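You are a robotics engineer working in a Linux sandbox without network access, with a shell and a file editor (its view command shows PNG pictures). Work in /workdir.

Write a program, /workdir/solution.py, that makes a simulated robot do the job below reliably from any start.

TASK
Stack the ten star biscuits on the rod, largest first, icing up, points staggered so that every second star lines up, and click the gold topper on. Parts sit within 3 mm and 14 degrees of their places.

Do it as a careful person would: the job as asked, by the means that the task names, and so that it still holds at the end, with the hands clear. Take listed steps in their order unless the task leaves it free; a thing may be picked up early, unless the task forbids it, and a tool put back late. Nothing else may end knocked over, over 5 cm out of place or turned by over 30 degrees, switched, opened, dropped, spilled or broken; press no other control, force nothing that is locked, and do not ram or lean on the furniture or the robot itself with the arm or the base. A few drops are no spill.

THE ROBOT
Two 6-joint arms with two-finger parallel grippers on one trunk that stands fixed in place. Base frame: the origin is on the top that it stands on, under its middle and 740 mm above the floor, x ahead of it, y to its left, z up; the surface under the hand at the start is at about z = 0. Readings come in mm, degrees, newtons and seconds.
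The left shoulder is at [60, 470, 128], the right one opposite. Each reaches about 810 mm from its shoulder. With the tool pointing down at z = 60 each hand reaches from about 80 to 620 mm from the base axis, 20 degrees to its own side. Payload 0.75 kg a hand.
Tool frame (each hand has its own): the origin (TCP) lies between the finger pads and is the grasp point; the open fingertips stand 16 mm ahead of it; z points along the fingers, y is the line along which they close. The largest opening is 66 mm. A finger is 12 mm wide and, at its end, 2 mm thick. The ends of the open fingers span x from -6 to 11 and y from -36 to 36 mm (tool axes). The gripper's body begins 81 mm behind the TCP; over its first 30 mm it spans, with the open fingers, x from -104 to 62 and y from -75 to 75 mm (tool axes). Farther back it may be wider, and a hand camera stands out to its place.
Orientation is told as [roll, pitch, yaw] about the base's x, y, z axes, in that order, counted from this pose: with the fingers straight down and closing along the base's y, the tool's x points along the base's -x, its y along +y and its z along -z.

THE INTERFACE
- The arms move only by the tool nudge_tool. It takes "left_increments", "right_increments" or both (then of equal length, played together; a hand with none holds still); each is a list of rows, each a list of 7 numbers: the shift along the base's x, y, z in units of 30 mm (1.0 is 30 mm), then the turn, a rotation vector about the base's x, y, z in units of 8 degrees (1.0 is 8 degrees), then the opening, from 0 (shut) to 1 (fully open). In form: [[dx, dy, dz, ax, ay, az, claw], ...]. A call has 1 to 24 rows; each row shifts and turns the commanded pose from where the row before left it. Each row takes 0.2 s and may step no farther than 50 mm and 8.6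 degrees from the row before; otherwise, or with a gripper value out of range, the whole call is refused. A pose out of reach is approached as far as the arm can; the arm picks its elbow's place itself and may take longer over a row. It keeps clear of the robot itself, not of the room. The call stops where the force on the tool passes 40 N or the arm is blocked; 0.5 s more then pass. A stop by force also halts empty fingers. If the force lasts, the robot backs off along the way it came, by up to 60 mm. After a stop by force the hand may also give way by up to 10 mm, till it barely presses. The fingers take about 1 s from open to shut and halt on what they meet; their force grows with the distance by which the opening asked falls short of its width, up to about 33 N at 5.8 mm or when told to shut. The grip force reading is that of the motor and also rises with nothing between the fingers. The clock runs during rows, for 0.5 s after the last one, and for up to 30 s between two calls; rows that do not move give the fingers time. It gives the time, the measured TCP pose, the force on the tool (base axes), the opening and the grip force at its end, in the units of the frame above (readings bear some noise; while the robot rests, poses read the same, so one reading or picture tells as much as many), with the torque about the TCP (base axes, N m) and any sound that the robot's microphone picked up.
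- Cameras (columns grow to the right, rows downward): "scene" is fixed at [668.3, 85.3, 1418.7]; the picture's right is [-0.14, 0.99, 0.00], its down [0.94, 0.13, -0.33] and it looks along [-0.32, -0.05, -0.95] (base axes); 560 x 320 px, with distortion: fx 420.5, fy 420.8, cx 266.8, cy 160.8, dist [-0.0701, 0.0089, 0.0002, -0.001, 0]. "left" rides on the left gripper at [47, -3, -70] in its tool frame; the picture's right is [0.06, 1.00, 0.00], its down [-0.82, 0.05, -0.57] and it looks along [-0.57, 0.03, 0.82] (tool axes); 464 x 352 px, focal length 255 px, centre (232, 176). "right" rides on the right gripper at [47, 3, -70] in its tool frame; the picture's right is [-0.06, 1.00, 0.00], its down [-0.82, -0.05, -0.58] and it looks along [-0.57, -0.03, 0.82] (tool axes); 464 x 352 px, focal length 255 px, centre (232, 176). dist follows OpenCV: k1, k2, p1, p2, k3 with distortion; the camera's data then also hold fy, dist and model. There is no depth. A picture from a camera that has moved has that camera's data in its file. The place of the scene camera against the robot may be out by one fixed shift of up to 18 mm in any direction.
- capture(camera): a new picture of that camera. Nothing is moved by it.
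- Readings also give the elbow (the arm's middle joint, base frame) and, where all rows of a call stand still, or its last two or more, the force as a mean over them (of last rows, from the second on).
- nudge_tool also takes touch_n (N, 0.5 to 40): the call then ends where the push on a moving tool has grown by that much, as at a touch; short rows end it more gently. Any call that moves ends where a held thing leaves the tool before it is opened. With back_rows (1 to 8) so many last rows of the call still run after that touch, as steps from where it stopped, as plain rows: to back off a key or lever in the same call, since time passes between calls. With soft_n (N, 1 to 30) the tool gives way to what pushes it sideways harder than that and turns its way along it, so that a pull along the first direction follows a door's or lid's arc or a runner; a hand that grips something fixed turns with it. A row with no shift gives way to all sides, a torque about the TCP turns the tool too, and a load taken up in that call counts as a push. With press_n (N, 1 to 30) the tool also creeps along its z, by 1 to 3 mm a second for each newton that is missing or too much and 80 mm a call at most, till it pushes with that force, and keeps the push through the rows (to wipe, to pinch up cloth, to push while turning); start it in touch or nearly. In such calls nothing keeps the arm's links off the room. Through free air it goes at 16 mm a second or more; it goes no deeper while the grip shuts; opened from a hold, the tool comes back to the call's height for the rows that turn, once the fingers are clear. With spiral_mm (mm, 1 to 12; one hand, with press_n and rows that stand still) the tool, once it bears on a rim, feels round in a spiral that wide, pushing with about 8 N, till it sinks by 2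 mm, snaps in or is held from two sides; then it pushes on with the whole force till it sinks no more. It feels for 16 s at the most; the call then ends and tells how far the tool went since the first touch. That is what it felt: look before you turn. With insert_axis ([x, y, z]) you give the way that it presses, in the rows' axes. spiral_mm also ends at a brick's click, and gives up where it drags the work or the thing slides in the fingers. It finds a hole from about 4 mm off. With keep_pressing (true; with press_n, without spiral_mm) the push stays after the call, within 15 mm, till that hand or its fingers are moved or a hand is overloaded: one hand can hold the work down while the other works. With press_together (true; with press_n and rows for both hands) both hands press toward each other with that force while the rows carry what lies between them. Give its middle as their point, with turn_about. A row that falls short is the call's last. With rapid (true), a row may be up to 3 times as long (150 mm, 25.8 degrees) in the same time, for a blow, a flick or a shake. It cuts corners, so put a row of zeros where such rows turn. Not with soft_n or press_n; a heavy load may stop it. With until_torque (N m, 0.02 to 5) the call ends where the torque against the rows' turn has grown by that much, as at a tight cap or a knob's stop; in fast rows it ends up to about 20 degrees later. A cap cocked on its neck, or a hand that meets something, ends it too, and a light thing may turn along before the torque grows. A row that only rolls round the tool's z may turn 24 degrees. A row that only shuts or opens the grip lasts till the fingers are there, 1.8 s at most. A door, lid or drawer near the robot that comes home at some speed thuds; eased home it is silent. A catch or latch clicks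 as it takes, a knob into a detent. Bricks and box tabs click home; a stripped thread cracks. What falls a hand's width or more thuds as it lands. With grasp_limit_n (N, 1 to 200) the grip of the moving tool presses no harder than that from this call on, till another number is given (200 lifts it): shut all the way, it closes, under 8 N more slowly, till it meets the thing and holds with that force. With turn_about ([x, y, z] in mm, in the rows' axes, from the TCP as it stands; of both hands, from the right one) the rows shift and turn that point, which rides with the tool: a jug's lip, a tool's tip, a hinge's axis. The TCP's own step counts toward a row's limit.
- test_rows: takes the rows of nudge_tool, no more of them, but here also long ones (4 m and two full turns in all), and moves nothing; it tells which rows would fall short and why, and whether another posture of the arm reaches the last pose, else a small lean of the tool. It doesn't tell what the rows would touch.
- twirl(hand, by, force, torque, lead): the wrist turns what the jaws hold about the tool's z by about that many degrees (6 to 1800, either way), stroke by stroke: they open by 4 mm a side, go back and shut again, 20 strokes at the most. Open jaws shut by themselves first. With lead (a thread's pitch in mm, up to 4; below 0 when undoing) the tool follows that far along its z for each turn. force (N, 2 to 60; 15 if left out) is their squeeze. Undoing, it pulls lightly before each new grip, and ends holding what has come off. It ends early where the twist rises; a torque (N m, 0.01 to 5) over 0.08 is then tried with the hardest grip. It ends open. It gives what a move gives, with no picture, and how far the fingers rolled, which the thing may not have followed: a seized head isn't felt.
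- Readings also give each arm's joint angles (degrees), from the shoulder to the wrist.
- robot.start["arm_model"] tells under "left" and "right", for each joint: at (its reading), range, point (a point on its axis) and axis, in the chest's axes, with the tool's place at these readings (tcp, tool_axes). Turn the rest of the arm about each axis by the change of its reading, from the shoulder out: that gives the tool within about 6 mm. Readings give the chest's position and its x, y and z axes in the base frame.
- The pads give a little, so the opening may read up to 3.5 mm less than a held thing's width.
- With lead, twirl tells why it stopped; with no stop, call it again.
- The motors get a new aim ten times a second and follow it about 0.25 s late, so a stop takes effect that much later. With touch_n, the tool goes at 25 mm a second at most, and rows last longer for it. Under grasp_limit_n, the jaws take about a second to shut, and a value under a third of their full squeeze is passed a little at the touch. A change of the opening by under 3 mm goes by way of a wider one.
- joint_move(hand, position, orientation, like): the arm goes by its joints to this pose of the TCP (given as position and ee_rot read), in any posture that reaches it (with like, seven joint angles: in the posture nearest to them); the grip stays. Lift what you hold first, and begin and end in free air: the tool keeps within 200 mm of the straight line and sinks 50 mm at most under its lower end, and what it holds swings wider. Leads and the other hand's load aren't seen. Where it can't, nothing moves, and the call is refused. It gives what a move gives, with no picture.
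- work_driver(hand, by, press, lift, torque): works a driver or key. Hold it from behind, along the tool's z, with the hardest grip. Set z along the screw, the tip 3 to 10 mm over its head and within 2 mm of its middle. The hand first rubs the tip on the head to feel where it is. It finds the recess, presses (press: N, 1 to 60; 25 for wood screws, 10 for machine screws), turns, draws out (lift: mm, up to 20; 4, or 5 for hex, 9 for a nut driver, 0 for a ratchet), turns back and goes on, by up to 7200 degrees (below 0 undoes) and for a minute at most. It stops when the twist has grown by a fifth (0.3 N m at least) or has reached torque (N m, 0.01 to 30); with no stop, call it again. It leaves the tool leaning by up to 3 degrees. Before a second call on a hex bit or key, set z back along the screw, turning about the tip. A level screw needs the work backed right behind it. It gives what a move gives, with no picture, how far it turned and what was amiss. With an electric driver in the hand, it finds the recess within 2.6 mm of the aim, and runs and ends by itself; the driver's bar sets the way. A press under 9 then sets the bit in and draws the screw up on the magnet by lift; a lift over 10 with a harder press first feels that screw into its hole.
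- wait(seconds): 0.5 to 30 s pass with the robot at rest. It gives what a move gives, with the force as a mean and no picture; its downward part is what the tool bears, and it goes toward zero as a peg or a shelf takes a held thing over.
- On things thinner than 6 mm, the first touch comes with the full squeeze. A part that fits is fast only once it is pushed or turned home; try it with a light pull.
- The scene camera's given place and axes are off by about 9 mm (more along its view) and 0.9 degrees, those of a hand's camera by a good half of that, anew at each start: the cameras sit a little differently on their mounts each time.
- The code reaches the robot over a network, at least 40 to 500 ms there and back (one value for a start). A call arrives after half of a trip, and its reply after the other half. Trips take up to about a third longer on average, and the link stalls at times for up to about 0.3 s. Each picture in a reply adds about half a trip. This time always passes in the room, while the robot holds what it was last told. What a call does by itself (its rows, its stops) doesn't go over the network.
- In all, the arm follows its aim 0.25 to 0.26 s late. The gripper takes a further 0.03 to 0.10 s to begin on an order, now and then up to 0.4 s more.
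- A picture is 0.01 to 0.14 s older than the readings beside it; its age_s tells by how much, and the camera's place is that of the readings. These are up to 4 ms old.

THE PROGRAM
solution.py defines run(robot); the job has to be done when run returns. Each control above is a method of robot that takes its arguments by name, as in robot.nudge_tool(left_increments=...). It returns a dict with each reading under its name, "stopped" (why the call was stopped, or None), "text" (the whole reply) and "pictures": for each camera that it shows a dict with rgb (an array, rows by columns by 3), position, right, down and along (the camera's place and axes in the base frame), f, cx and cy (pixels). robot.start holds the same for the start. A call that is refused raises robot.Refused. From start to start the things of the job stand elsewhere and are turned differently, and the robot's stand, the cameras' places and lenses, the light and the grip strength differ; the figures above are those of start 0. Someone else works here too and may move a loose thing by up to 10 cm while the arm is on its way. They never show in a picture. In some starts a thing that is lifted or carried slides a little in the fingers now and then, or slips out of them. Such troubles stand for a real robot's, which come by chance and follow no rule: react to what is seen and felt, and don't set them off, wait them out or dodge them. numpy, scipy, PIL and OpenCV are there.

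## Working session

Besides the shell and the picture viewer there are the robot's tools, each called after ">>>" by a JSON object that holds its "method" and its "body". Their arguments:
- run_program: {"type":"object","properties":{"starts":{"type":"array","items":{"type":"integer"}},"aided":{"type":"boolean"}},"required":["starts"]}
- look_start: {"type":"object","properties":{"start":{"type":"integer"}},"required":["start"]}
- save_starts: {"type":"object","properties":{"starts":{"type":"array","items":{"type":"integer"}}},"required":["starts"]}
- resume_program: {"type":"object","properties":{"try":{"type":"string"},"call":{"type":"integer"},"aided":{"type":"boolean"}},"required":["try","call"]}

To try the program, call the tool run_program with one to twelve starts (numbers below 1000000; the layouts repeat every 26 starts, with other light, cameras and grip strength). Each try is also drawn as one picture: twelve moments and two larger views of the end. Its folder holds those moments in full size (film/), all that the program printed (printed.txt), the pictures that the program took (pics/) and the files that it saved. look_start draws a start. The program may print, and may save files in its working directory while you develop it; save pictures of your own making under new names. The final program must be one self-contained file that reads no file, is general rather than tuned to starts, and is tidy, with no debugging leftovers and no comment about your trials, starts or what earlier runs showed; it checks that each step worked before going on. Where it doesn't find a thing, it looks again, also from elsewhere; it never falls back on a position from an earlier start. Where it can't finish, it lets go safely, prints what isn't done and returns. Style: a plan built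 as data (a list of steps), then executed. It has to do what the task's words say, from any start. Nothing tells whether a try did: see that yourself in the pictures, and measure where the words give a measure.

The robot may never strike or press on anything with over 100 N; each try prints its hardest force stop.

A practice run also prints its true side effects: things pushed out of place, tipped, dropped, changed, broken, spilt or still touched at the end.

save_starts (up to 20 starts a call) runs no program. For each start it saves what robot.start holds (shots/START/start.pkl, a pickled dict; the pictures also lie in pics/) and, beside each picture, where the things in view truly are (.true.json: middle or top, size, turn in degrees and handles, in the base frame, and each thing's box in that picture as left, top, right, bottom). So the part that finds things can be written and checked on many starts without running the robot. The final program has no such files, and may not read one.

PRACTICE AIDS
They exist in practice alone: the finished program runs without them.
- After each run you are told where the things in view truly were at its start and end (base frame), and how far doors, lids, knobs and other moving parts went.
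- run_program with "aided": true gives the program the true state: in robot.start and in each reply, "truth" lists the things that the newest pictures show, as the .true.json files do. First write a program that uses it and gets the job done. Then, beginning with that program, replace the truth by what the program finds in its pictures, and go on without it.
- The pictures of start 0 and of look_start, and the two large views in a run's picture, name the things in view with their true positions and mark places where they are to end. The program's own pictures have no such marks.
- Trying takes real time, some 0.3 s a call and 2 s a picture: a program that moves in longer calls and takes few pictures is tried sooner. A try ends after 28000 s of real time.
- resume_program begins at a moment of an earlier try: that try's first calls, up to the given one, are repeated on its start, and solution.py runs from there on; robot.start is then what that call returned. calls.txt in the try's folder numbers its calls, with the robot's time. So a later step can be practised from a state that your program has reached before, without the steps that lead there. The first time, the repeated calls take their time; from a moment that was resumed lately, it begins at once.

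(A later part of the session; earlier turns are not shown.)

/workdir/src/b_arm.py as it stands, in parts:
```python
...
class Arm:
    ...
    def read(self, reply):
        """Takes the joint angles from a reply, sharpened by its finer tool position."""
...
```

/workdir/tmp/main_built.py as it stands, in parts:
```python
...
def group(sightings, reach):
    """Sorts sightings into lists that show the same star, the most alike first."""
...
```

```bash
cd /workdir && grep -n "^\[\(69[0-9]\|70[0-9]\)\]" runs/055_start20/log.txt | cut -c1-190 | head -60; ls runs/055_start20 runs/055_start25; df -h /workdir | tail -1
```

```text
611:[692]  centre err [ 0.1 -0.2  0.8  0.4  2.6  0.1] q [ 82.   2. 114. -58.  40.  90.]
612:[693]  plunge 2.5 err [ 0.2  0.4 -4.5  0.9  3.1  0.3] F [-1.6  9.9  0.4]
613:[694]   locate star 10 [250.2   4.2 150.7   2.6   1.8 -39. ] 0.35 in hand [ 28.3  -3.8 -35.4  -0.9  31.9  -0.2] w 25.0
614:[694]   locate star 10 [251.8   2.1 150.6   1.    3.7 -38.8] 0.63 in hand [ 30.5  -4.4 -36.7  -3.3  32.4   0. ] w 25.0
615:[695]   locate star 10 [251.8   2.2 150.6   1.    3.7 -38.8] 0.59 in hand [ 30.4  -4.3 -36.7  -3.3  32.4  -0. ] w 25.0
616:[695]   locate star 10 [256.5  -1.7 150.2   1.    3.7 -38.8] 0.71 in hand [ 35.6  -4.4 -39.9  -3.3  32.4   0. ] w 25.0
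617:[695] PROBE star 10 left True
618:[696]  glide z=151.2 err [ 0.6  2.3  1.2 -0.  -0.1  0. ] F [ 0.4 -2.9  5.1]
619:[697]   locate star 10 [252.1   4.8 137.7   0.4   0.5 -39.3] 0.61 in hand [ 38.1  -4.5 -41.3  -3.3  33.1  -0.1] w 25.0
620:[697]   locate star 10 [256.3   1.9 137.6   0.4  -0.3 -39.3] 0.66 in hand [ 42.3  -4.1 -44.2  -2.8  32.5  -0. ] w 25.0
621:[698]  plunge 0.0 err [ 3.5  2.4 -0.3  0.6  1.1 -0.1] F [0.6 7.9 3.2]
622:[699]  grip 39.2 -> 40.0 0.0
623:[700]  glide z=162.9 err [ 0.8 -0.   0.7  0.4 -0.2  0.4] F [ 2.2 -0.7 -8.6]
624:[701]  glide z=188.4 err [-0.3 -2.   5.2 -0.3 -0.7 -0.1] F [  1.7 -12.3  -1.5]
625:[702]   locate star 10 [242.6  10.2 128.6   0.3   0.5 -33.8] 0.20 in hand [ 33.8  -6.1 -98.7  -4.4  33.4   6.3] w 40.0
626:[702] TROUBLE star 10 does not show on the stack
627:[703]  glide z=209.4 err [ 0.5  1.1 -0.9  0.   0.1  0.3] F [ 2.2 -0.6 -9.3]
628:[704]  glide z=233.1 err [ 0.1 -0.4  1.9 -0.1 -0.2  0.2] F [ 0.1 -9.  -2.1]
629:[706]   locate star 10 [243.4  12.1 127.8  -0.   -0.1 -28. ] 0.50 in hand [ 296.3   20.2 -191.8   -4.8   -0.8   37.8] w 65.9
630:[706] choose star 10 right [165.23 161.05   0.     0.     0.    77.49] lean 24 cost 0.9
runs/055_start20:
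calls.txt
ck0.pkl
ck1.pkl
ck10.pkl
ck11.pkl
ck12.pkl
ck2.pkl
ck3.pkl
ck4.pkl
ck5.pkl
ck6.pkl
ck7.pkl
ck8.pkl
ck9.pkl
ck99.pkl
film.png
follow.pkl
log.txt
main_built.py
printed.txt
solution.py

runs/055_start25:
calls.txt
ck0.pkl
ck1.pkl
ck2.pkl
ck3.pkl
ck99.pkl
film.png
follow.pkl
log.txt
main_built.py
printed.txt
replies.pkl
solution.py
/dev/vda        252G  2.5G   79G   4% /
```

```bash
cd /workdir && cat src/b_arm.py
```

```text
# ---------------------------------------------------------------- the arms

class Trouble(Exception):
    """A step did not go as planned and has to be tried anew."""


class Arm:
    """Moves one arm in true coordinates, allowing for its joints' offsets and friction."""

    SLACK = np.array([0.13, 0.6, 0.4, 0.1, 0.2, 0.17])    # half of each unloaded joint's dead band
    SPREAD = np.repeat([0.6, 3.0, 1.0, 5.0, 7.0, 0.35], 3)    # of the calibration's values

    def __init__(self, robot, side):
        self.robot, self.side = robot, side
        start = robot.start
        self.chain = Chain(start["arm_model"][side], np.array(start["chest position"]))
        self.lens = camera_pose(start["pictures"][side])
        self.lens = np.linalg.inv(self.chain.tool) @ self.lens
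        self.calibration = np.zeros(18)    # joint offsets and flex, the arm's shift, the camera's shift and turn
        self.lag = np.zeros(6)             # where the command lies in each joint's dead band
        self.claw = 1.0
        self.part = self.held = None       # what the hand holds, and its pose in the tool's frame
        self.sounds = ""
        self.mate = None                   # the other arm
        self.read(start)

    def read(self, reply):
        """Takes the joint angles from a reply, sharpened by its finer tool position."""
        side = self.side
        angles = np.array(reply[side + "_joint angles"])[JOINTS]
        turn = Rotation.from_euler("xyz", reply[side + "_ee_rot"], degrees=True).as_matrix() @ HAND_DOWN
        error = difference(pose(reply[side + "_position"], turn), self.chain.forward(angles))
        weights = np.r_[[8.0] * 3, [20.0] * 3]
        slopes = np.vstack([self.chain.jacobian(angles) * weights[:, None], 20 * np.eye(6)])
        self.angles = angles + np.linalg.lstsq(slopes, np.r_[error * weights, np.zeros(6)], rcond=None)[0]
        self.width = reply[side + "_gripper_width"]
        self.force = np.array(reply[side + "_wrist_force"])
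        self.sounds += reply.get("heard", "")
        self.reply = reply

    def creep(self, reply):
        """Notes how far the arm has crept toward its command while at rest."""
        command = self.angles + self.lag
        self.read(reply)
        self.lag = command - self.angles

    def bend(self, angles, calibration=None):
        """How far the joints truly are from their readings."""
        values = self.calibration if calibration is None else calibration
        return values[:6] + self.chain.load(angles) * [0, values[6], values[7], values[8], values[8], 0]

    def tool(self, angles=None, calibration=None):
        angles = self.angles if angles is None else angles
        values = self.calibration if calibration is None else calibration
        return shifted(self.chain.forward(angles + self.bend(angles, values)), values[9:12])

    def mount(self, calibration=None):
        return nudged(self.lens, (self.calibration if calibration is None else calibration)[12:])

    def posture(self, goal):
        """The readings at which the tool truly has this pose, or None."""
        angles = self.chain.inverse(shifted(goal, -self.calibration[9:12]))
        return None if angles is None else angles - self.bend(angles - self.bend(angles))

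    def near_posture(self, goal):
        angles = self.chain.refine(shifted(goal, -self.calibration[9:12]), self.angles + self.bend(self.angles))
        return angles - self.bend(angles - self.bend(angles))

    def look(self):
        return View(self, self.robot.capture(camera=self.side)["pictures"][self.side], self.angles)

    def send(self, rows, **options):
        """Plays rows and returns why they were stopped, or None."""
        for first in range(0, len(rows), 24):
            self.read(self.robot.nudge_tool(**{self.side + "_increments": rows[first:first + 24]}, **options))
            self.mate.creep(self.reply)
            if self.reply["stopped"]:
                return self.reply["stopped"]
        return None

    def follow(self, postures, **options):
        """Runs through joint postures, one a row, leading each joint by its dead band."""
        before, lag = self.angles, self.lag
        aims = [before + lag]
        slack = self.SLACK + [0, 1.4, 0, 0, 0, 0] * np.abs(self.chain.load(postures[-1]))
        for earlier, angles in zip([before] + postures[:-1], postures):
            step = angles - earlier
            lead = np.sign(step) * np.clip(np.sign(step) * lag, slack, slack + 0.45)
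            share = np.minimum(1, np.abs(step) / 0.02)
            lag = share * lead + (1 - share) * 0.7 * lag
            aims.append(angles + lag)
        frames = self.chain.forward(np.array(aims))
        rows = []
        for earlier, frame in zip(frames, frames[1:]):
            step = difference(frame, earlier)
            parts = int(max(np.linalg.norm(step[:3]) / 48, np.linalg.norm(step[3:]) / 8.4)) + 1
            rows += [[*(step[:3] / 30 / parts), *(step[3:] / 8 / parts), self.claw]] * parts
        stopped = self.send(rows, **options)
        if stopped:
            self.lag = np.zeros(6)
            raise Trouble(f"the {self.side} arm was stopped: {stopped}")
        left = aims[-1] - self.angles
        edge = np.clip(left, -slack, slack)
        moved = np.abs(self.angles - before)
        self.lag = np.where(moved > 0.1, left - np.clip(left - edge, -0.3, 0.3), left)
        self.lag = np.where(moved > 3, np.clip(lag, -slack, slack), self.lag)

    def travel(self, *postures):
        """Goes through postures along straight lines in joint space, easing in and out."""
        corners = np.array([self.angles, *postures])
        lengths = []
        for earlier, later in zip(corners, corners[1:]):
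            frames = self.chain.forward(np.linspace(earlier, later, 6))
            steps = np.array([difference(b, a) for a, b in zip(frames, frames[1:])])
            lengths.append(max(np.linalg.norm(steps[:, :3], axis=1).sum() / 36,
                               np.linalg.norm(steps[:, 3:], axis=1).sum() / 7.5, 1e-3))
        path = []
        for earlier, later, length in zip(corners, corners[1:], lengths):
            count = int(length) + 3
            pace = np.minimum(1, np.minimum(np.arange(count) + 1, count - np.arange(count)) / 2.5)
            path += [earlier + (later - earlier) * share for share in np.cumsum(pace) / pace.sum()]
        self.follow(path)

    def glide(self, goal, pace=8.0, **options):
        """Moves the tool along a straight line, `pace` mm a row."""
        start = self.tool()
        step = difference(goal, start)
        count = int(max(np.linalg.norm(step[:3]) / pace, np.linalg.norm(step[3:]) / 4)) + 2
        self.follow([self.near_posture(nudged(start, step * share))
                     for share in np.arange(1, count + 1) / count], **options)

    def miss(self, goal, point):
        """The shift and turn that would bring a point of the tool to where the goal puts it."""
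        tool = self.tool()
        return np.r_[carry(goal, point) - carry(tool, point), difference(goal, tool)[3:]]

    def slopes(self, point):
        """How a point of the tool shifts and turns for each degree of each joint."""
        slopes = self.chain.jacobian(self.angles)
        slopes[:3] += np.radians(np.cross(slopes[3:].T, self.tool()[:3, :3] @ point)).T
        return slopes

    def fall(self, point):
        """How a point of the tool shifts and turns for each mm that the shoulder alone lowers it."""
        way = self.slopes(point)[:, 1]
        return way / -way[2]

    def give(self):
        """By how many mm the shoulder yields for each newton that pushes the tool up."""
        return np.linalg.norm(self.tool()[:2, 3] - self.chain.shoulder[:2]) ** 2 / 4.5e5

    def plunge(self, goal, point, depth):
        """Lowers a point by the shoulder alone, the steadiest move; returns how far below its goal it gets."""
        drop = depth - self.miss(goal, point)[2]
        if drop > 0.3:
            change = np.array([0, drop / -self.slopes(point)[2, 1], 0, 0, 0, 0])
            self.follow([self.angles + change * share for share in np.linspace(0, 1, 3 + int(drop / 2))[1:]])
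        return self.miss(goal, point)[2]

    def centre(self, goal, point, within, tries=12):
        """Corrects with the waist and wrist until a plunge would take a point through its goal."""
        for attempt in range(tries):
            error = self.miss(goal, point)
            error += self.fall(point) * error[2]
            if np.hypot(*error[:2]) < within * (1 + attempt / tries):
                return
            slopes = self.slopes(point)
            slopes += np.outer(self.fall(point), slopes[2])
            weights = np.array([3, 3, 0, 0.5, 0.5, 0.5])
            effort = np.diag([2.0, 1e3, 1e3, 1.0, 1.0, 1.5])
            change = np.linalg.lstsq(np.vstack([slopes * weights[:, None], effort]),
                                     np.r_[error * weights, np.zeros(6)], rcond=None)[0]
            change[np.abs(change) < 0.035] = 0
            self.follow([self.angles + change * share for share in (0.5, 1.0, 1.0)])

    def poise(self, goal, point, gap):
        """Glides to where a plunge of `gap` would bring a point of the tool to its goal."""
        self.glide(self.tool(self.near_posture(goal) + [0, gap / self.slopes(point)[2, 1], 0, 0, 0, 0]))

    def grip(self, width, **options):
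        """Sets the fingers' opening; 0 squeezes."""
        self.claw = float(np.clip(width / OPENING, 0, 1))
        self.send([[0, 0, 0, 0, 0, 0, self.claw]] * 2, **options)
```

```bash
cd /workdir && sed -n 166,200p runs/055_start20/log.txt | cut -c1-170; echo ...; sed -n 596,612p runs/055_start20/log.txt | cut -c1-170; echo ...; sed -n 630,670p runs/055_start20/log.txt | cut -c1-170; cat dev/drop.py
```

```text
[246]  glide z=154.3 err [ 5.7 -0.4  7.3  0.3 -0.7 -0. ] F [  7.4 -16.1  -0.4]
[249]   locate star 2 [267.9 -66.6  34.    0.    0.  -94.8] 0.00 in hand [-131.9  132.3 -179.5   -0.9   -0.2 -140.2] w 65.7
[251]   locate star 2 [275.2 -52.9  34.3   0.   -0.4 -93.9] 0.89 in hand [  91.2  153.7 -206.    -1.6   -2.1 -169.7] w 65.7
[251] choose star 2 left [275.22 -52.92  34.3    0.03  -0.42 -93.86] lean 30 cost 4.8
[254]   locate star 2 [274.4 -52.3  36.2  -0.5   0.3 -93.6] 0.84 in hand [ 12.5   0.2 -57.9   0.3   4.3   0.2] w 66.4
[255]  glide z=79.4 err [-3.1 -3.  -6.  -0.2  0.5 -0.3] F [ 4.8 -7.6  3. ]
[256]   locate star 2 [274.5 -52.6  36.8  -0.5   0.3 -93.6] 0.93 in hand [ 15.1   2.1 -38.8  -0.7   6.    0.4] w 66.4
[257]  plunge -4.5 err [-2.1 -2.3  6.   0.5 -0.6 -0.4] F [-0.5  1.9 -0.1]
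[258]   locate star 2 [274.5 -52.5  36.6  -0.5   0.3 -93.6] 0.93 in hand [ 15.2   2.2 -38.5  -0.8   6.1   0.4] w 66.4
[259]  centre err [ 0.9  0.5  7.9  0.8 -1.5  0.6] q [ 60.  26.  89.  31.  40. -46.]
[260]  plunge 3.0 err [ 0.4  0.3  2.6  0.7 -1.   0.6] F [-4.8  9.5  1.3]
[261]  plunge 3.0 err [ 0.3  0.2 -1.4  0.5 -0.7  0.5] F [-0.8  2.9  3.7]
[262]  glide z=79.7 err [ 0.8 -0.1  2.3 -0.4  0.   0. ] F [-1.4  0.3 -8.4]
[263]   locate star 2 [274.6 -52.6  36.4  -0.5   0.3 -93.5] 0.89 in hand [  9.7  -0.9 -47.1  -0.7   6.6   0. ] w 66.4
[264]  plunge -4.5 err [ 1.5  0.5  6.9  0.1 -0.5  0.1] F [-5.3  8.   0.4]
[265]   locate star 2 [274.5 -52.4  36.3  -0.5   0.2 -93.6] 0.92 in hand [ 11.5  -0.6 -38.8  -0.3   6.   -0.1] w 66.4
[270]  centre err [ 0.2  0.4  7.4 -0.2 -0.2 -0.4] q [ 59.  27.  87.  31.  43. -46.]
[271]  plunge 3.0 err [-0.3  0.2 -3.3 -0.7  0.5 -0.3] F [ 0.9 -0.4  5. ]
[272]  glide z=58.9 err [-0.2 -0.2  0.3 -0.   0.2  0.1] F [ 10.  -14.9  -2.1]
[273]  plunge 0.0 err [-0.6 -0.8 -0.9 -0.   0.2  0. ] F [-2.3  3.2  4. ]
[274]  grip 0.0 -> 61.5 32.7
[275]  glide z=65.1 err [-1.2  0.3 -4.4  0.1  0.5  0.2] F [  0.6  -1.7 -10.8]
[276]   locate star 2 [274.7 -51.8  40.6  -0.2   0.4 -92.3] 0.89 in hand [ 16.4   0.3 -21.9  -0.3   5.2   0.9] w 61.5
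[278]   locate star 2 [ 245.8  -66.1  218.7    0.1    0.4 -101.8] 0.97 in hand [ 16.3   0.4 -21.9  -0.3   5.3   0.9] w 61.5
[280]   locate star 2 [ 354.9  -83.6  179.5    0.2    0.6 -102. ] 0.95 in hand [ 16.6   0.3 -22.   -0.3   5.2   0.9] w 61.5
[280]   rod [277.98 -65.88 153.  ] share [0. 0.]
[283]   locate star 1 [550.2 -28.9  22.5   0.   -0.   27.7] 0.10 in hand [  94.5  -42.6 -182.1   -0.8   -0.4  -17.7] w 65.7
[285]   locate star 1 [247.3   5.3  22.   -0.1  -0.2  -3. ] 0.97 in hand [ 141.3  192.8 -220.6   -1.4   -1.8  -78.8] w 65.7
[285] TROUBLE the rod is not where it was
[286]  grip 0.0 -> 61.1 32.1
[287]   locate star 2 [322.4 488.7 246.6   8.7  23.8  -0.6] 1.00 in hand [ 15.8   0.  -20.2   0.1   0.8   0. ] w 61.1
[290]   locate star 2 [232.1 -24.4 201.8   1.4   0.1 -38.5] 1.00 in hand [ 16.2   0.1 -20.3   0.2   0.9   0.1] w 61.1
[292]   locate star 2 [305.   48.9 185.3   0.    0.4 -39.3] 1.00 in hand [ 16.1   0.1 -20.2   0.1   0.9   0.1] w 61.1
[292]   rod [247.41   6.57 154.29] share [0.96 1.  ]
[293]  glide z=189.2 err [ 0.5  2.1  1.5  0.1 -0.1  0.2] F [-3.3 15.1 -4.9]
...
[678]  plunge 8.5 err [-0.5 -0.9 -9.1  2.6  6.  -0.2] F [-0.2  0.2  5. ]
[679]   locate star 10 [239.8  10.8 150.5   5.8   3.  -39.3] 0.46 in hand [ 17.3  -1.3 -29.5   0.6  38.7   1.9] w 25.0
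[679]   locate star 10 [243.1   8.1 150.5   2.3  -2.2 -40.1] 0.58 in hand [ 20.8  -1.2 -31.8   1.5  32.5   1.1] w 25.0
[680]   locate star 10 [244.8   7.1 150.7  -2.   -4.8 -40.7] 0.35 in hand [ 22.6  -0.9 -32.7  -0.1  27.7   0.5] w 25.0
[680]   locate star 10 [245.6   2.2 150.3  -1.9  -2.4 -41.3] 0.42 in hand [ 25.7  -4.  -35.   -1.5  29.5  -0.2] w 25.0
[680] PROBE star 10 left False
[681]  glide z=178.1 err [-1.1  0.4 -5.   0.2  0.5  0. ] F [ 0.6 -1.1 -9.2]
[682]  glide z=187.3 err [-0.1 -0.4  0.3  0.  -0.2 -0.2] F [ 0.7 -1.  -9.1]
[683]   locate star 10 [246.9   7.3 171.8   0.1   1.2 -39.5] 0.50 in hand [ 25.7  -3.8 -33.8  -0.9  31.9  -0.2] w 25.1
[683]   locate star 10 [245.3   8.  160.9   5.8   8.9 -39.8] 0.57 in hand [ 18.7  -4.3 -42.2  -1.3  41.5  -0.6] w 25.1
[683]   rod [253.59   1.24 152.94] share [1.]
[683] LINEUP [247.22   6.11 155.35] 2
[684]  plunge -5.5 err [-0.5  1.4  6.5  0.2  2.   0.1] F [-0.9  3.   2.4]
[686]  centre err [-0.4  0.4  7.1 -0.   2.  -0. ] q [ 82.   1. 114. -58.  40.  90.]
[687]  plunge -1.0 err [-0.6  0.1 -0.3  0.5  2.7  0.1] F [-2.3  9.3 -0.1]
[692]  centre err [ 0.1 -0.2  0.8  0.4  2.6  0.1] q [ 82.   2. 114. -58.  40.  90.]
[693]  plunge 2.5 err [ 0.2  0.4 -4.5  0.9  3.1  0.3] F [-1.6  9.9  0.4]
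...
[706] choose star 10 right [165.23 161.05   0.     0.     0.    77.49] lean 24 cost 0.9
[710]   locate star 10 [163.8 162.2   0.4  -0.1  -0.2  77.2] 0.87 in hand [ 15.9  -0.2 -55.3  -0.1  -1.2  -0. ] w 65.9
[711]  glide z=43.8 err [-0.9 -2.  -0.  -0.2  0.3 -0.2] F [0.9 5.2 4.9]
[712]   locate star 10 [163.8 162.4  -0.    0.1  -0.1  77.1] 0.90 in hand [  7.6   2.  -44.    0.    0.7   0.1] w 38.8
[713]  plunge -4.5 err [-0.2 -2.4  2.8 -0.2 -0.2 -0.1] F [ -3.  -14.4   1.2]
[715]  centre err [ 0.7 -0.   3.5 -0.2 -0.4 -0.1] q [82. 46. 59. -4. 51.  7.]
[716]  plunge 3.0 err [-0.4 -0.2 -3.1 -0.3  0.1 -0.1] F [-0.9 -0.4  4.3]
[717]  glide z=22.5 err [-1.4 -0.7 -0.5 -0.3  0.  -0. ] F [-0.4  3.7  4.9]
[718]  plunge 0.0 err [-1.9 -0.9 -1.6 -0.3  0.1 -0. ] F [0.8 6.8 4.1]
[719]  grip 0.0 -> 25.0 32.8
[720]  glide z=64.2 err [ 0.5  0.5 -1.7  0.   0.2  0.1] F [-1.4 -2.2 -8.5]
[721]   locate star 10 [162.9 161.4  37.5 -13.8   3.   80.5] 0.81 in hand [  9.6   1.1 -25.    0.1  13.9   3.4] w 25.0
[722]  glide z=70.1 err [ 0.3 -0.3  0.8 -0.   0.  -0.1] F [-0.6 -1.5 -8. ]
[723]   locate star 10 [163.3 161.9  45.6 -13.7   3.1  80.7] 0.85 in hand [  9.8   1.1 -25.2   0.2  13.7   3.7] w 25.0
[725]   locate star 10 [302.2  14.7 181.7   0.3   1.6 105.1] 0.81 in hand [ 10.    1.1 -25.6   0.2  13.9   3.8] w 25.0
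[727]   locate star 10 [212.1   4.6 180.6   0.1   0.3 105.9] 0.83 in hand [  9.8   1.3 -25.3   1.2  13.5   4.7] w 25.0
[727]   rod [245.93   6.53 152.51] share [1.   0.81]
[728]  glide z=189.9 err [ 0.8 -1.   0.   0.1 -0.2 -0.3] F [-6.7 -8.9 -1.6]
[729]   locate star 10 [246.3   7.6 167.7   1.7  -1.3 103.4] 0.87 in hand [ 10.3   1.  -25.7   0.7  13.6   3.7] w 25.0
[729]   rod [246.18   6.92 152.21] share [1.]
[729] LINEUP [246.16   6.56 152.51] 2
[730]  plunge -5.5 err [ 2.1 -2.2  7.4 -1.  -1.2 -1.2] F [ 0.5 -0.1  5.2]
[732]  centre err [ 0.  -0.3  4.5 -0.8 -0.4 -0.8] q [ 59.   9.  97.  30.  48. -57.]
[733]  plunge -1.0 err [ 0.8  0.  -0.3 -0.5 -0.  -0.5] F [-1.5 -2.2  2. ]
[738]  centre err [ 0.   0.1 -1.1 -0.1  0.  -0.7] q [ 59.   9.  97.  31.  48. -57.]
[739]  plunge 2.5 err [ 0.4  0.5 -2.4  0.1 -0.  -0.5] F [-1.8 -0.8  4.2]
[740]   locate star 10 [245.8   6.8 150.2   0.   -0.  103.5] 0.88 in hand [  9.8   0.8 -25.5   0.6  13.6   3. ] w 25.0
[741]  plunge 4.5 err [ 0.4  0.1 -4.5  0.2  0.1 -0.5] F [-1.6 -1.7  2.2]
[742]   locate star 10 [246.3   6.8 148.1  -0.3  -0.2 103.2] 0.88 in hand [  9.8   0.7 -25.5   0.3  13.8   2.7] w 25.0
[743]  plunge 6.5 err [ 0.2  0.4 -6.7  0.3  0.3 -0.5] F [ 0.1 -0.3  5.3]
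[744]   locate star 10 [246.    6.7 145.9  -0.5  -0.1 103.4] 0.86 in hand [  9.9   0.7 -25.6   0.3  13.7   2.8] w 25.0
[744] PROBE star 10 right True
[745]  glide z=156.0 err [-0.9  0.4 -2.1  0.1  0.4 -0.2] F [-0.2  1.   5.2]
[746]   locate star 10 [245.8   6.2 131.5  -0.2   0.1 104.3] 0.71 in hand [  9.6   0.6 -25.4   0.4  13.6   2.6] w 25.0
[746]   locate star 10 [249.   -5.7 134.2 -23.   -6.7 104.5] 0.39 in hand [ -1.7  -0.1 -19.9  -1.9  37.3   3.2] w 25.0
[747]  plunge 0.0 err [ 0.2  0.6  0.3  0.4  0.1 -0.4] F [1.7 1.4 6.2]
[748]  grip 39.2 -> 39.7 0.1
[749]  glide z=168.4 err [-1.8 -0.1 -2.3  0.   0.4  0.2] F [-0.6  0.2 -8.9]
[750]  glide z=202.0 err [ 0.3 -2.2  3.   0.1  0.4 -0.3] F [ 0.   0.5 -7.9]
[751]   locate star 10 [245.9   5.  130.8   0.1  -0.5 104. ] 0.72 in hand [ 24.5   2.8 -81.9  -0.6  13.    2.2] w 39.7
[751] === step 11 crown []
"""drop rig: opens the fingers on the way to the rod, once for each chosen star"""
import numpy as np
def patch(ks,seed):
    def p(m):
        rng=np.random.default_rng(seed); todo=set(ks); aim=m.Job.aim; send=m.Arm.send
        def aim2(job,arm,yaw):
            if getattr(arm.part,'k',None) in todo: todo.discard(arm.part.k); arm.drop=True
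            return aim(job,arm,yaw)
        def send2(arm,rows,**o):
            if getattr(arm,'drop',False):
                arm.drop=False; i=max(0,int(len(rows)*rng.uniform(0.35,0.9))-1); m.log('DROP',arm.part.k,i,len(rows))
                c=min(1,(arm.width+14)/66); rows=[list(r[:6])+[c if j>=i else r[6]] for j,r in enumerate(rows)]
                rows+=[[0]*6+[c]]*4; arm.claw=c
            return send(arm,rows,**o)
        m.Job.aim=aim2; m.Arm.send=send2
    return p
```

```bash
cd /workdir && cat > tmp/os1.py <<'EOF'
import re,glob,numpy as np
rows=[]
for f in sorted(glob.glob('runs/05[35]_*/log.txt')+glob.glob('runs/04[78]_*/log.txt')):
    L=open(f).read().split('\n'); last=None
    for i,l in enumerate(L):
        m=re.search(r'locate star (\d+) \[([^\]]*)\] ([\d.]+)',l)
        if m:
            p=np.array(m.group(2).split(),float); k=int(m.group(1))
            if i>3 and 'glide' in L[i-1] and 'glide' in L[i-2] and ' grip ' in L[i-3] and 'grip 0.0' not in L[i-3] and last is not None and last[0]==k and last[1][2]>20 and 'plunge' in L[i-4]:
                e=np.array(re.search(r'err \[([^\]]*)\]',L[i-2]).group(1).split(),float)
                rows.append((f[5:16],k,np.hypot(*(p-last[1])[:2]),p[2]-(10+12*k),(p[5]-last[1][5]+180)%360-180,float(m.group(3)),e[2],np.hypot(*e[:2]),l[:6]))
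            last=(k,p)
a=np.array([r[1:8] for r in rows]); print(len(a))
np.set_printoptions(precision=2,suppress=True,linewidth=150)
print(np.percentile(a[:,1:],[0,1,5,50,95,99,100],axis=0))
for r in rows:
    if r[2]>4 or abs(r[4])>3 or r[5]<0.62 or r[6]<-7.5: print(r[0],r[8],np.array(r[1:8]))
EOF
python tmp/os1.py
```

```text
293
[[  0.    -3.8  -72.7    0.2  -11.3    0.  ]
 [  0.    -3.13 -72.7    0.68  -7.96   0.14]
 [  0.14  -2.4  -72.2    0.71  -4.74   0.32]
 [  0.57  -0.2    0.3    0.85   0.2    1.34]
 [  1.4    2.24 144.1    0.88   3.94   3.88]
 [ 11.36   3.22 144.71   0.93   5.62   5.21]
 [ 16.02   3.9  147.6    0.95   7.5    5.94]]
047_start16 [245]  [ 3.    0.71  0.3  72.7   0.87 -0.5   0.89]
047_start16 [340]  [ 5.    0.28  0.4  72.1   0.83 -4.3   4.25]
047_start16 [410]  [ 7.    0.41  0.9  72.3   0.85 -0.5   1.25]
047_start16 [514]  [10.    6.04  1.8   0.3   0.68  2.6   0.98]
047_start18 [180]  [  2.     0.91  -2.4  -70.9    0.87  -0.1    0.81]
047_start18 [218]  [  3.     0.5   -0.6  144.1    0.87   0.9    1.91]
047_start18 [264]  [ 4.    0.71 -1.2  71.9   0.85  0.1   1.35]
047_start18 [301]  [ 5.    0.81 -0.7  75.2   0.95 -1.1   0.32]
047_start18 [332]  [  6.     0.28  -1.7  -72.     0.85   1.7    0.5 ]
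047_start18 [373]  [  7.     0.89  -2.3  144.9    0.83  -1.2    1.14]
047_start18 [410]  [  8.     0.78  -1.   -71.5    0.85   2.3    0.76]
047_start18 [441]  [  9.     0.73   0.5  144.8    0.8    2.2    0.92]
047_start18 [472]  [ 10.     0.54  -0.4  -72.2    0.7    1.1    0.45]
047_start19 [153]  [ 2.    0.58  0.   72.1   0.87 -1.5   4.31]
047_start19 [190]  [  3.     0.3    0.6  143.8    0.85   0.1    1.06]
047_start19 [226]  [ 4.    0.3   0.2  72.1   0.88 -2.3   4.12]
047_start19 [261]  [  5.     0.5    1.1  144.1    0.85  -2.3    2.38]
047_start19 [297]  [ 6.    0.32  0.7  71.7   0.83 -0.    0.8 ]
047_start19 [409]  [  8.     0.5    1.5  -72.1    0.83   0.5    0.95]
047_start19 [442]  [  9.     1.4    2.7  143.6    0.82   0.1    0.95]
047_start19 [474]  [ 10.     0.36   3.   -70.5    0.73  -6.2    1.66]
047_start2/ [153]  [ 2.    0.71 -1.5  71.6   0.87  2.7   2.83]
047_start2/ [190]  [  3.     1.04  -1.7  144.     0.85  -1.6    2.9 ]
047_start2/ [226]  [ 4.    1.08 -1.5  72.7   0.85  2.8   2.14]
047_start2/ [273]  [  5.     0.92  -1.5  143.9    0.85   0.4    0.85]
047_start2/ [307]  [  6.     0.5   -0.2  -72.1    0.85   0.6    1.35]
047_start2/ [340]  [  7.     0.81  -0.9  142.7    0.85   1.2    0.54]
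047_start2/ [388]  [  8.     0.71   1.4  -72.     0.87   0.1    0.71]
047_start2/ [459]  [10.    1.2   1.1  72.    0.7   4.1   1.08]
047_start20 [188]  [ 3.    0.3   2.3  72.6   0.87 -5.8   3.1 ]
047_start20 [275]  [ 5.    0.54  2.   71.8   0.87 -8.7   5.94]
047_start20 [363]  [  7.     0.54   0.1  -72.     0.85  -2.1    1.44]
047_start20 [427]  [ 9.    0.8   3.5  72.4   0.83  3.3   1.58]
047_start20 [460]  [10.    0.5   3.9  71.5   0.7   7.5   2.76]
047_start22 [164]  [  2.     0.71  -0.4  -72.7    0.85   2.4    2.16]
047_start22 [210]  [  3.     0.32  -1.1  143.8    0.85  -1.     0.67]
047_start22 [251]  [  4.     0.22  -0.6  -71.1    0.85   2.2    0.92]
047_start22 [288]  [  5.     0.51  -1.   143.8    0.83   1.8    0.67]
047_start22 [323]  [  6.     0.28   0.2  -72.3    0.85   1.8    1.2 ]
047_start22 [366]  [  7.     0.5   -0.5  143.8    0.83   0.4    0.32]
047_start22 [402]  [  8.     0.64   1.2  -71.9    0.85   1.4    2.95]
047_start22 [438]  [  9.     0.67   0.8  143.8    0.82   0.6    0.61]
047_start22 [473]  [ 10.     0.54   2.6  -71.9    0.83   7.5    3.54]
047_start24 [147]  [  2.     1.1    0.9  -72.7    0.87   1.1    0.51]
047_start24 [186]  [  3.     0.71   0.6  142.8    0.87  -4.4    4.23]
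047_start24 [227]  [  4.     0.64   1.2  -72.2    0.87   1.1    0.64]
047_start24 [270]  [  5.     0.85   0.9  143.9    0.85  -2.6    1.42]
047_start24 [302]  [ 6.    0.14  1.3  72.4   0.87 -1.    1.5 ]
047_start24 [374]  [ 8.    1.58  1.8  72.3   0.83  1.1   1.2 ]
047_start24 [416]  [  9.     0.5    2.5  144.     0.82   2.1    1.2 ]
047_start24 [451]  [ 10.     0.81   3.6  -72.     0.82  -1.1    1.  ]
047_start25 [150]  [ 2.    0.36 -1.5  71.7   0.87  1.7   0.85]
047_start25 [195]  [  3.     0.3   -1.6  144.2    0.85   0.8    1.28]
047_start25 [233]  [ 4.    0.91 -2.2  71.6   0.85  2.6   1.73]
047_start25 [270]  [  5.     0.41  -1.2  143.9    0.83   3.     2.16]
047_start25 [306]  [ 6.    0.63 -1.1  72.2   0.87  3.3   0.61]
047_start25 [341]  [  7.     1.3   -1.   143.9    0.85  -0.2    1.02]
047_start25 [376]  [  8.     0.8    1.3  -72.3    0.82  -0.9    1.94]
047_start25 [453]  [ 10.     0.72   2.1  -72.7    0.72   3.4    1.68]
047_start3/ [153]  [ 2.    0.22  0.7  71.2   0.87 -3.3   2.52]
047_start3/ [190]  [  3.     0.57   0.5  144.3    0.87  -0.8    0.54]
047_start3/ [242]  [  4.     0.78  -1.2  -71.2    0.85   3.     1.08]
047_start3/ [278]  [  5.     0.81   0.4  143.9    0.83  -0.6    1.14]
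047_start3/ [311]  [  6.     0.22  -0.8  -71.7    0.82   5.8    1.96]
047_start3/ [350]  [  7.     0.63   0.7  144.3    0.82  -3.7    2.36]
047_start3/ [384]  [  8.     0.22   0.1  -71.7    0.87   2.8    0.63]
047_start3/ [452]  [ 10.     0.1    0.9  -72.6    0.68   3.7    1.1 ]
048_start0/ [185]  [ 3.    0.22  1.3  72.4   0.87  1.2   0.64]
048_start0/ [264]  [ 5.    0.5   1.6  71.8   0.88 -6.6   5.2 ]
048_start0/ [334]  [  7.     0.5   -1.3  -72.2    0.83   0.5    1.42]
048_start0/ [408]  [ 9.    1.61  1.6  71.4   0.87 -2.2   1.1 ]
048_start1/ [186]  [ 3.    0.51  1.2  71.9   0.85  3.1   2.02]
048_start1/ [278]  [ 5.    0.86  1.4  72.    0.85  4.5   2.3 ]
048_start1/ [350]  [ 7.    1.22  1.6  72.1   0.85  5.1   2.06]
048_start1/ [423]  [ 9.    1.02  2.4  72.3   0.82  4.1   1.17]
048_start1/ [457]  [10.    0.67  3.1  72.6   0.7   1.9   0.6 ]
048_start10 [215]  [ 3.    0.85 -0.9  72.1   0.85 -1.2   1.94]
048_start10 [295]  [ 5.    0.22 -1.7  72.    0.93 -2.2   1.8 ]
048_start10 [368]  [  7.     0.5   -2.   -71.6    0.88   1.4    1.22]
048_start10 [430]  [ 9.    0.61 -0.1  71.9   0.82  0.7   0.91]
048_start21 [206]  [ 2.    0.78 -0.4   9.6   0.93 -3.9   4.88]
048_start21 [253]  [ 2.    1.2  -1.8  71.2   0.87 -5.3   4.  ]
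048_start21 [299]  [  3.     0.73  -3.1  144.1    0.85  -1.7    1.9 ]
048_start21 [374]  [  5.     0.57  -2.1  143.8    0.85   0.6    0.32]
048_start21 [469]  [  7.     0.2   -1.6  143.9    0.82   1.2    1.49]
048_start21 [541]  [  9.     0.58  -2.3  144.     0.83  -7.9    3.29]
048_start21 [620]  [10.    0.98 -1.3  72.3   0.82 -1.3   0.54]
048_start25 [160]  [ 2.    0.32 -1.8  71.6   0.87  2.1   0.86]
048_start25 [196]  [  3.     0.91  -1.8  143.9    0.87   2.6    1.99]
048_start25 [239]  [ 4.    0.58 -1.5  71.9   0.83  2.4   1.61]
048_start25 [275]  [  5.     1.32  -1.8  143.4    0.85   1.2    1.9 ]
048_start25 [306]  [ 6.    0.71 -1.4  70.2   0.87 -0.8   2.6 ]
048_start25 [341]  [  7.     0.32  -1.   143.9    0.85   0.4    1.52]
048_start25 [375]  [  8.     0.2    1.7  -72.     0.83   1.2    0.5 ]
048_start25 [406]  [  9.     1.33   1.5  -71.8    0.85  -3.9    1.  ]
048_start25 [441]  [ 10.     1.06   2.3  -72.7    0.78  -2.3    1.26]
048_start3/ [159]  [ 2.    1.39  2.1  71.3   0.92 -4.1   3.23]
048_start3/ [197]  [  3.     0.78   1.   144.     0.85  -1.7    1.71]
048_start3/ [233]  [  4.     1.2   -0.4  -72.     0.85   1.6    1.6 ]
048_start3/ [278]  [  5.     0.6    1.6  144.1    0.88  -2.6    2.62]
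048_start3/ [314]  [  6.     0.45  -0.1  -72.1    0.83   3.9    1.08]
048_start3/ [348]  [  7.     1.06   2.1  144.     0.82   1.2    1.03]
048_start3/ [387]  [  8.     0.22  -1.1  -71.9    0.87   3.5    1.34]
048_start3/ [420]  [  9.     1.4    1.8  143.7    0.83  -0.6    0.81]
048_start3/ [470]  [ 10.     0.54   0.6  -71.8    0.7    4.     1.17]
048_start4/ [152]  [  2.     0.36   0.3  -72.1    0.88   1.1    0.57]
048_start4/ [194]  [  3.     0.36  -0.5  144.1    0.87   1.9    1.35]
048_start4/ [234]  [  4.     0.4    0.2  -72.2    0.88  -1.6    2.64]
048_start4/ [291]  [  5.     0.3    0.1  144.2    0.83  -1.7    2.7 ]
048_start4/ [327]  [  6.     0.5    0.   -72.1    0.85   0.8    0.72]
048_start4/ [365]  [  7.     1.3    0.5  144.7    0.82   2.     0.99]
048_start4/ [397]  [  8.     0.     0.5  -72.1    0.87  -0.5    0.73]
048_start4/ [437]  [  9.     1.     0.9  147.6    0.82  -2.3    1.92]
048_start4/ [471]  [10.    1.7   0.7  72.4   0.73 -2.    0.64]
048_start5/ [144]  [  2.     0.32  -0.9  -72.1    0.87   0.1    0.71]
048_start5/ [183]  [  3.     0.14   1.6  143.8    0.87  -3.6    3.  ]
048_start5/ [219]  [  4.     0.14  -0.9  -72.1    0.85   0.2    0.28]
048_start5/ [256]  [  5.     0.36   1.4  144.     0.83   0.6    2.24]
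048_start5/ [291]  [  6.     0.54  -0.6  -72.2    0.83   0.1    1.34]
048_start5/ [329]  [  7.     0.92   1.8  143.8    0.82   1.9    0.91]
048_start5/ [362]  [  8.     0.2    0.   -72.3    0.83  -2.5    2.01]
048_start5/ [394]  [  9.     1.06   1.9  143.5    0.82   1.7    0.54]
048_start5/ [424]  [ 10.     0.76   0.   -72.     0.68  -1.7    1.22]
048_start8/ [223]  [ 3.    0.2  -0.9  71.9   0.87 -4.9   3.34]
048_start8/ [316]  [ 5.    0.41 -1.   72.3   0.83 -1.2   2.06]
048_start8/ [393]  [  7.     0.94   0.1  -71.     0.83  -1.9    0.78]
048_start8/ [543]  [10.   13.93  0.8   0.6   0.72  0.8   2.55]
053_start11 [236]  [ 2.    0.81 -0.7  74.7   0.87  0.5   1.32]
053_start11 [299]  [ 3.    0.67 -0.8  72.2   0.87  1.8   1.  ]
053_start11 [384]  [  4.     0.51  -0.9  -72.     0.85   1.9    0.81]
053_start11 [425]  [ 5.    0.2  -0.7  70.6   0.83 -2.    3.86]
053_start11 [519]  [ 7.    0.8  -0.6  70.4   0.83  1.3   1.  ]
053_start11 [554]  [  8.     0.3   -0.2  143.6    0.85   4.4    1.22]
053_start11 [584]  [ 9.    0.3   0.2  71.9   0.73  5.6   1.62]
053_start11 [659]  [ 10.     0.45   1.2  -71.8    0.83  -1.7    0.9 ]
053_start12 [223]  [  2.     0.76  -1.   -72.6    0.87   1.5    0.5 ]
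053_start12 [267]  [  3.     0.41  -0.5  143.9    0.87  -1.7    2.2 ]
053_start12 [304]  [  4.     0.22  -1.   -72.     0.85   1.     1.14]
053_start12 [410]  [  5.     1.33  -0.4  144.2    0.88  -0.6    0.92]
053_start12 [445]  [  6.     0.6   -0.6  -72.5    0.83   1.5    0.81]
053_start12 [482]  [  7.     0.89   0.1  144.3    0.85  -2.     0.61]
053_start12 [518]  [ 8.    0.5  -0.2  71.7   0.83 -2.4   0.86]
053_start12 [553]  [  9.     1.3    1.   143.8    0.83   1.1    0.91]
053_start12 [585]  [ 10.     1.61   0.5  -71.7    0.72  -0.4    0.85]
053_start13 [274]  [ 3.    0.1  -0.1  71.3   0.85  1.6   0.86]
053_start13 [471]  [  6.     0.51   0.1  144.     0.83   1.3    0.51]
053_start13 [574]  [ 9.    0.28  1.1  72.7   0.78  2.9   0.3 ]
053_start15 [249]  [ 2.    1.04 -1.6  67.1   0.85 -2.9   2.47]
053_start15 [289]  [ 3.    0.54 -1.9  71.9   0.87 -0.4   0.63]
053_start15 [368]  [ 5.    0.76 -1.7  72.2   0.88 -1.6   1.58]
053_start15 [437]  [ 7.    0.32 -1.3  72.1   0.9  -0.9   1.12]
053_start15 [632]  [ 9.    0.41 -0.6  72.1   0.82  1.7   0.22]
053_start15 [670]  [10.    0.81 -0.6  72.    0.72 -1.3   1.08]
053_start16 [249]  [  2.     0.42  -0.9  -72.4    0.87   0.9    1.32]
053_start16 [290]  [  3.     0.51   1.2  143.9    0.88  -5.     4.38]
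053_start16 [333]  [  4.     0.1   -1.   -72.2    0.83   5.3    0.7 ]
053_start16 [370]  [  5.     0.57   1.4  144.2    0.87   1.5    2.62]
053_start16 [403]  [  6.     0.36  -0.5  -72.1    0.85   2.     1.51]
053_start16 [437]  [  7.     0.42   1.3  143.9    0.85   0.2    0.73]
053_start16 [473]  [  8.     0.22   0.1  -72.2    0.82  -3.     3.36]
053_start16 [533]  [  9.     0.8    2.   144.2    0.82   0.1    2.25]
053_start16 [567]  [ 10.     0.4    0.9  -71.8    0.7   -0.5    1.62]
053_start17 [228]  [  2.     0.64   1.2  143.9    0.85  -0.9    3.28]
053_start17 [264]  [ 3.    0.    1.6  72.2   0.85  0.1   0.2 ]
053_start17 [345]  [  5.     0.41  -1.8  -71.8    0.83   0.2    2.06]
053_start17 [416]  [ 7.    0.85  1.3  72.1   0.88  0.1   1.41]
053_start17 [506]  [ 9.    1.24  2.   73.5   0.83  1.3   1.1 ]
053_start17 [581]  [ 10.     1.1    2.1  144.4    0.83   1.6    0.64]
053_start9/ [351]  [ 3.    0.61 -1.4  71.8   0.85  1.2   1.17]
053_start9/ [431]  [ 5.    0.85 -1.   71.6   0.88 -0.1   1.84]
053_start9/ [498]  [  7.     0.81  -1.1  -71.     0.87   0.5    0.85]
053_start9/ [567]  [ 9.    0.45 -0.7  71.9   0.82  0.2   1.4 ]
053_start9/ [602]  [ 10.     3.2   -0.3  143.2    0.72  -2.2    1.58]
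055_start20 [227]  [ 2.   14.04  2.6   7.9   0.9  -9.3   5.32]
055_start20 [630]  [ 9.    1.    3.2   3.1   0.83 -0.3   0.81]
055_start20 [702]  [10.   16.02 -1.4   5.5   0.2   0.7   0.8 ]
055_start20 [751]  [10.   11.14  0.8  -0.5   0.72 -2.3   1.8 ]
055_start21 [689]  [10.    0.81 -1.2  -0.8   0.68 -7.8   1.9 ]
055_start22 [734]  [10.    1.04  0.5  -3.4   0.8   0.1   0.64]
055_start24 [406]  [  7.     0.63   0.7   -0.2    0.85 -11.3    5.66]
```

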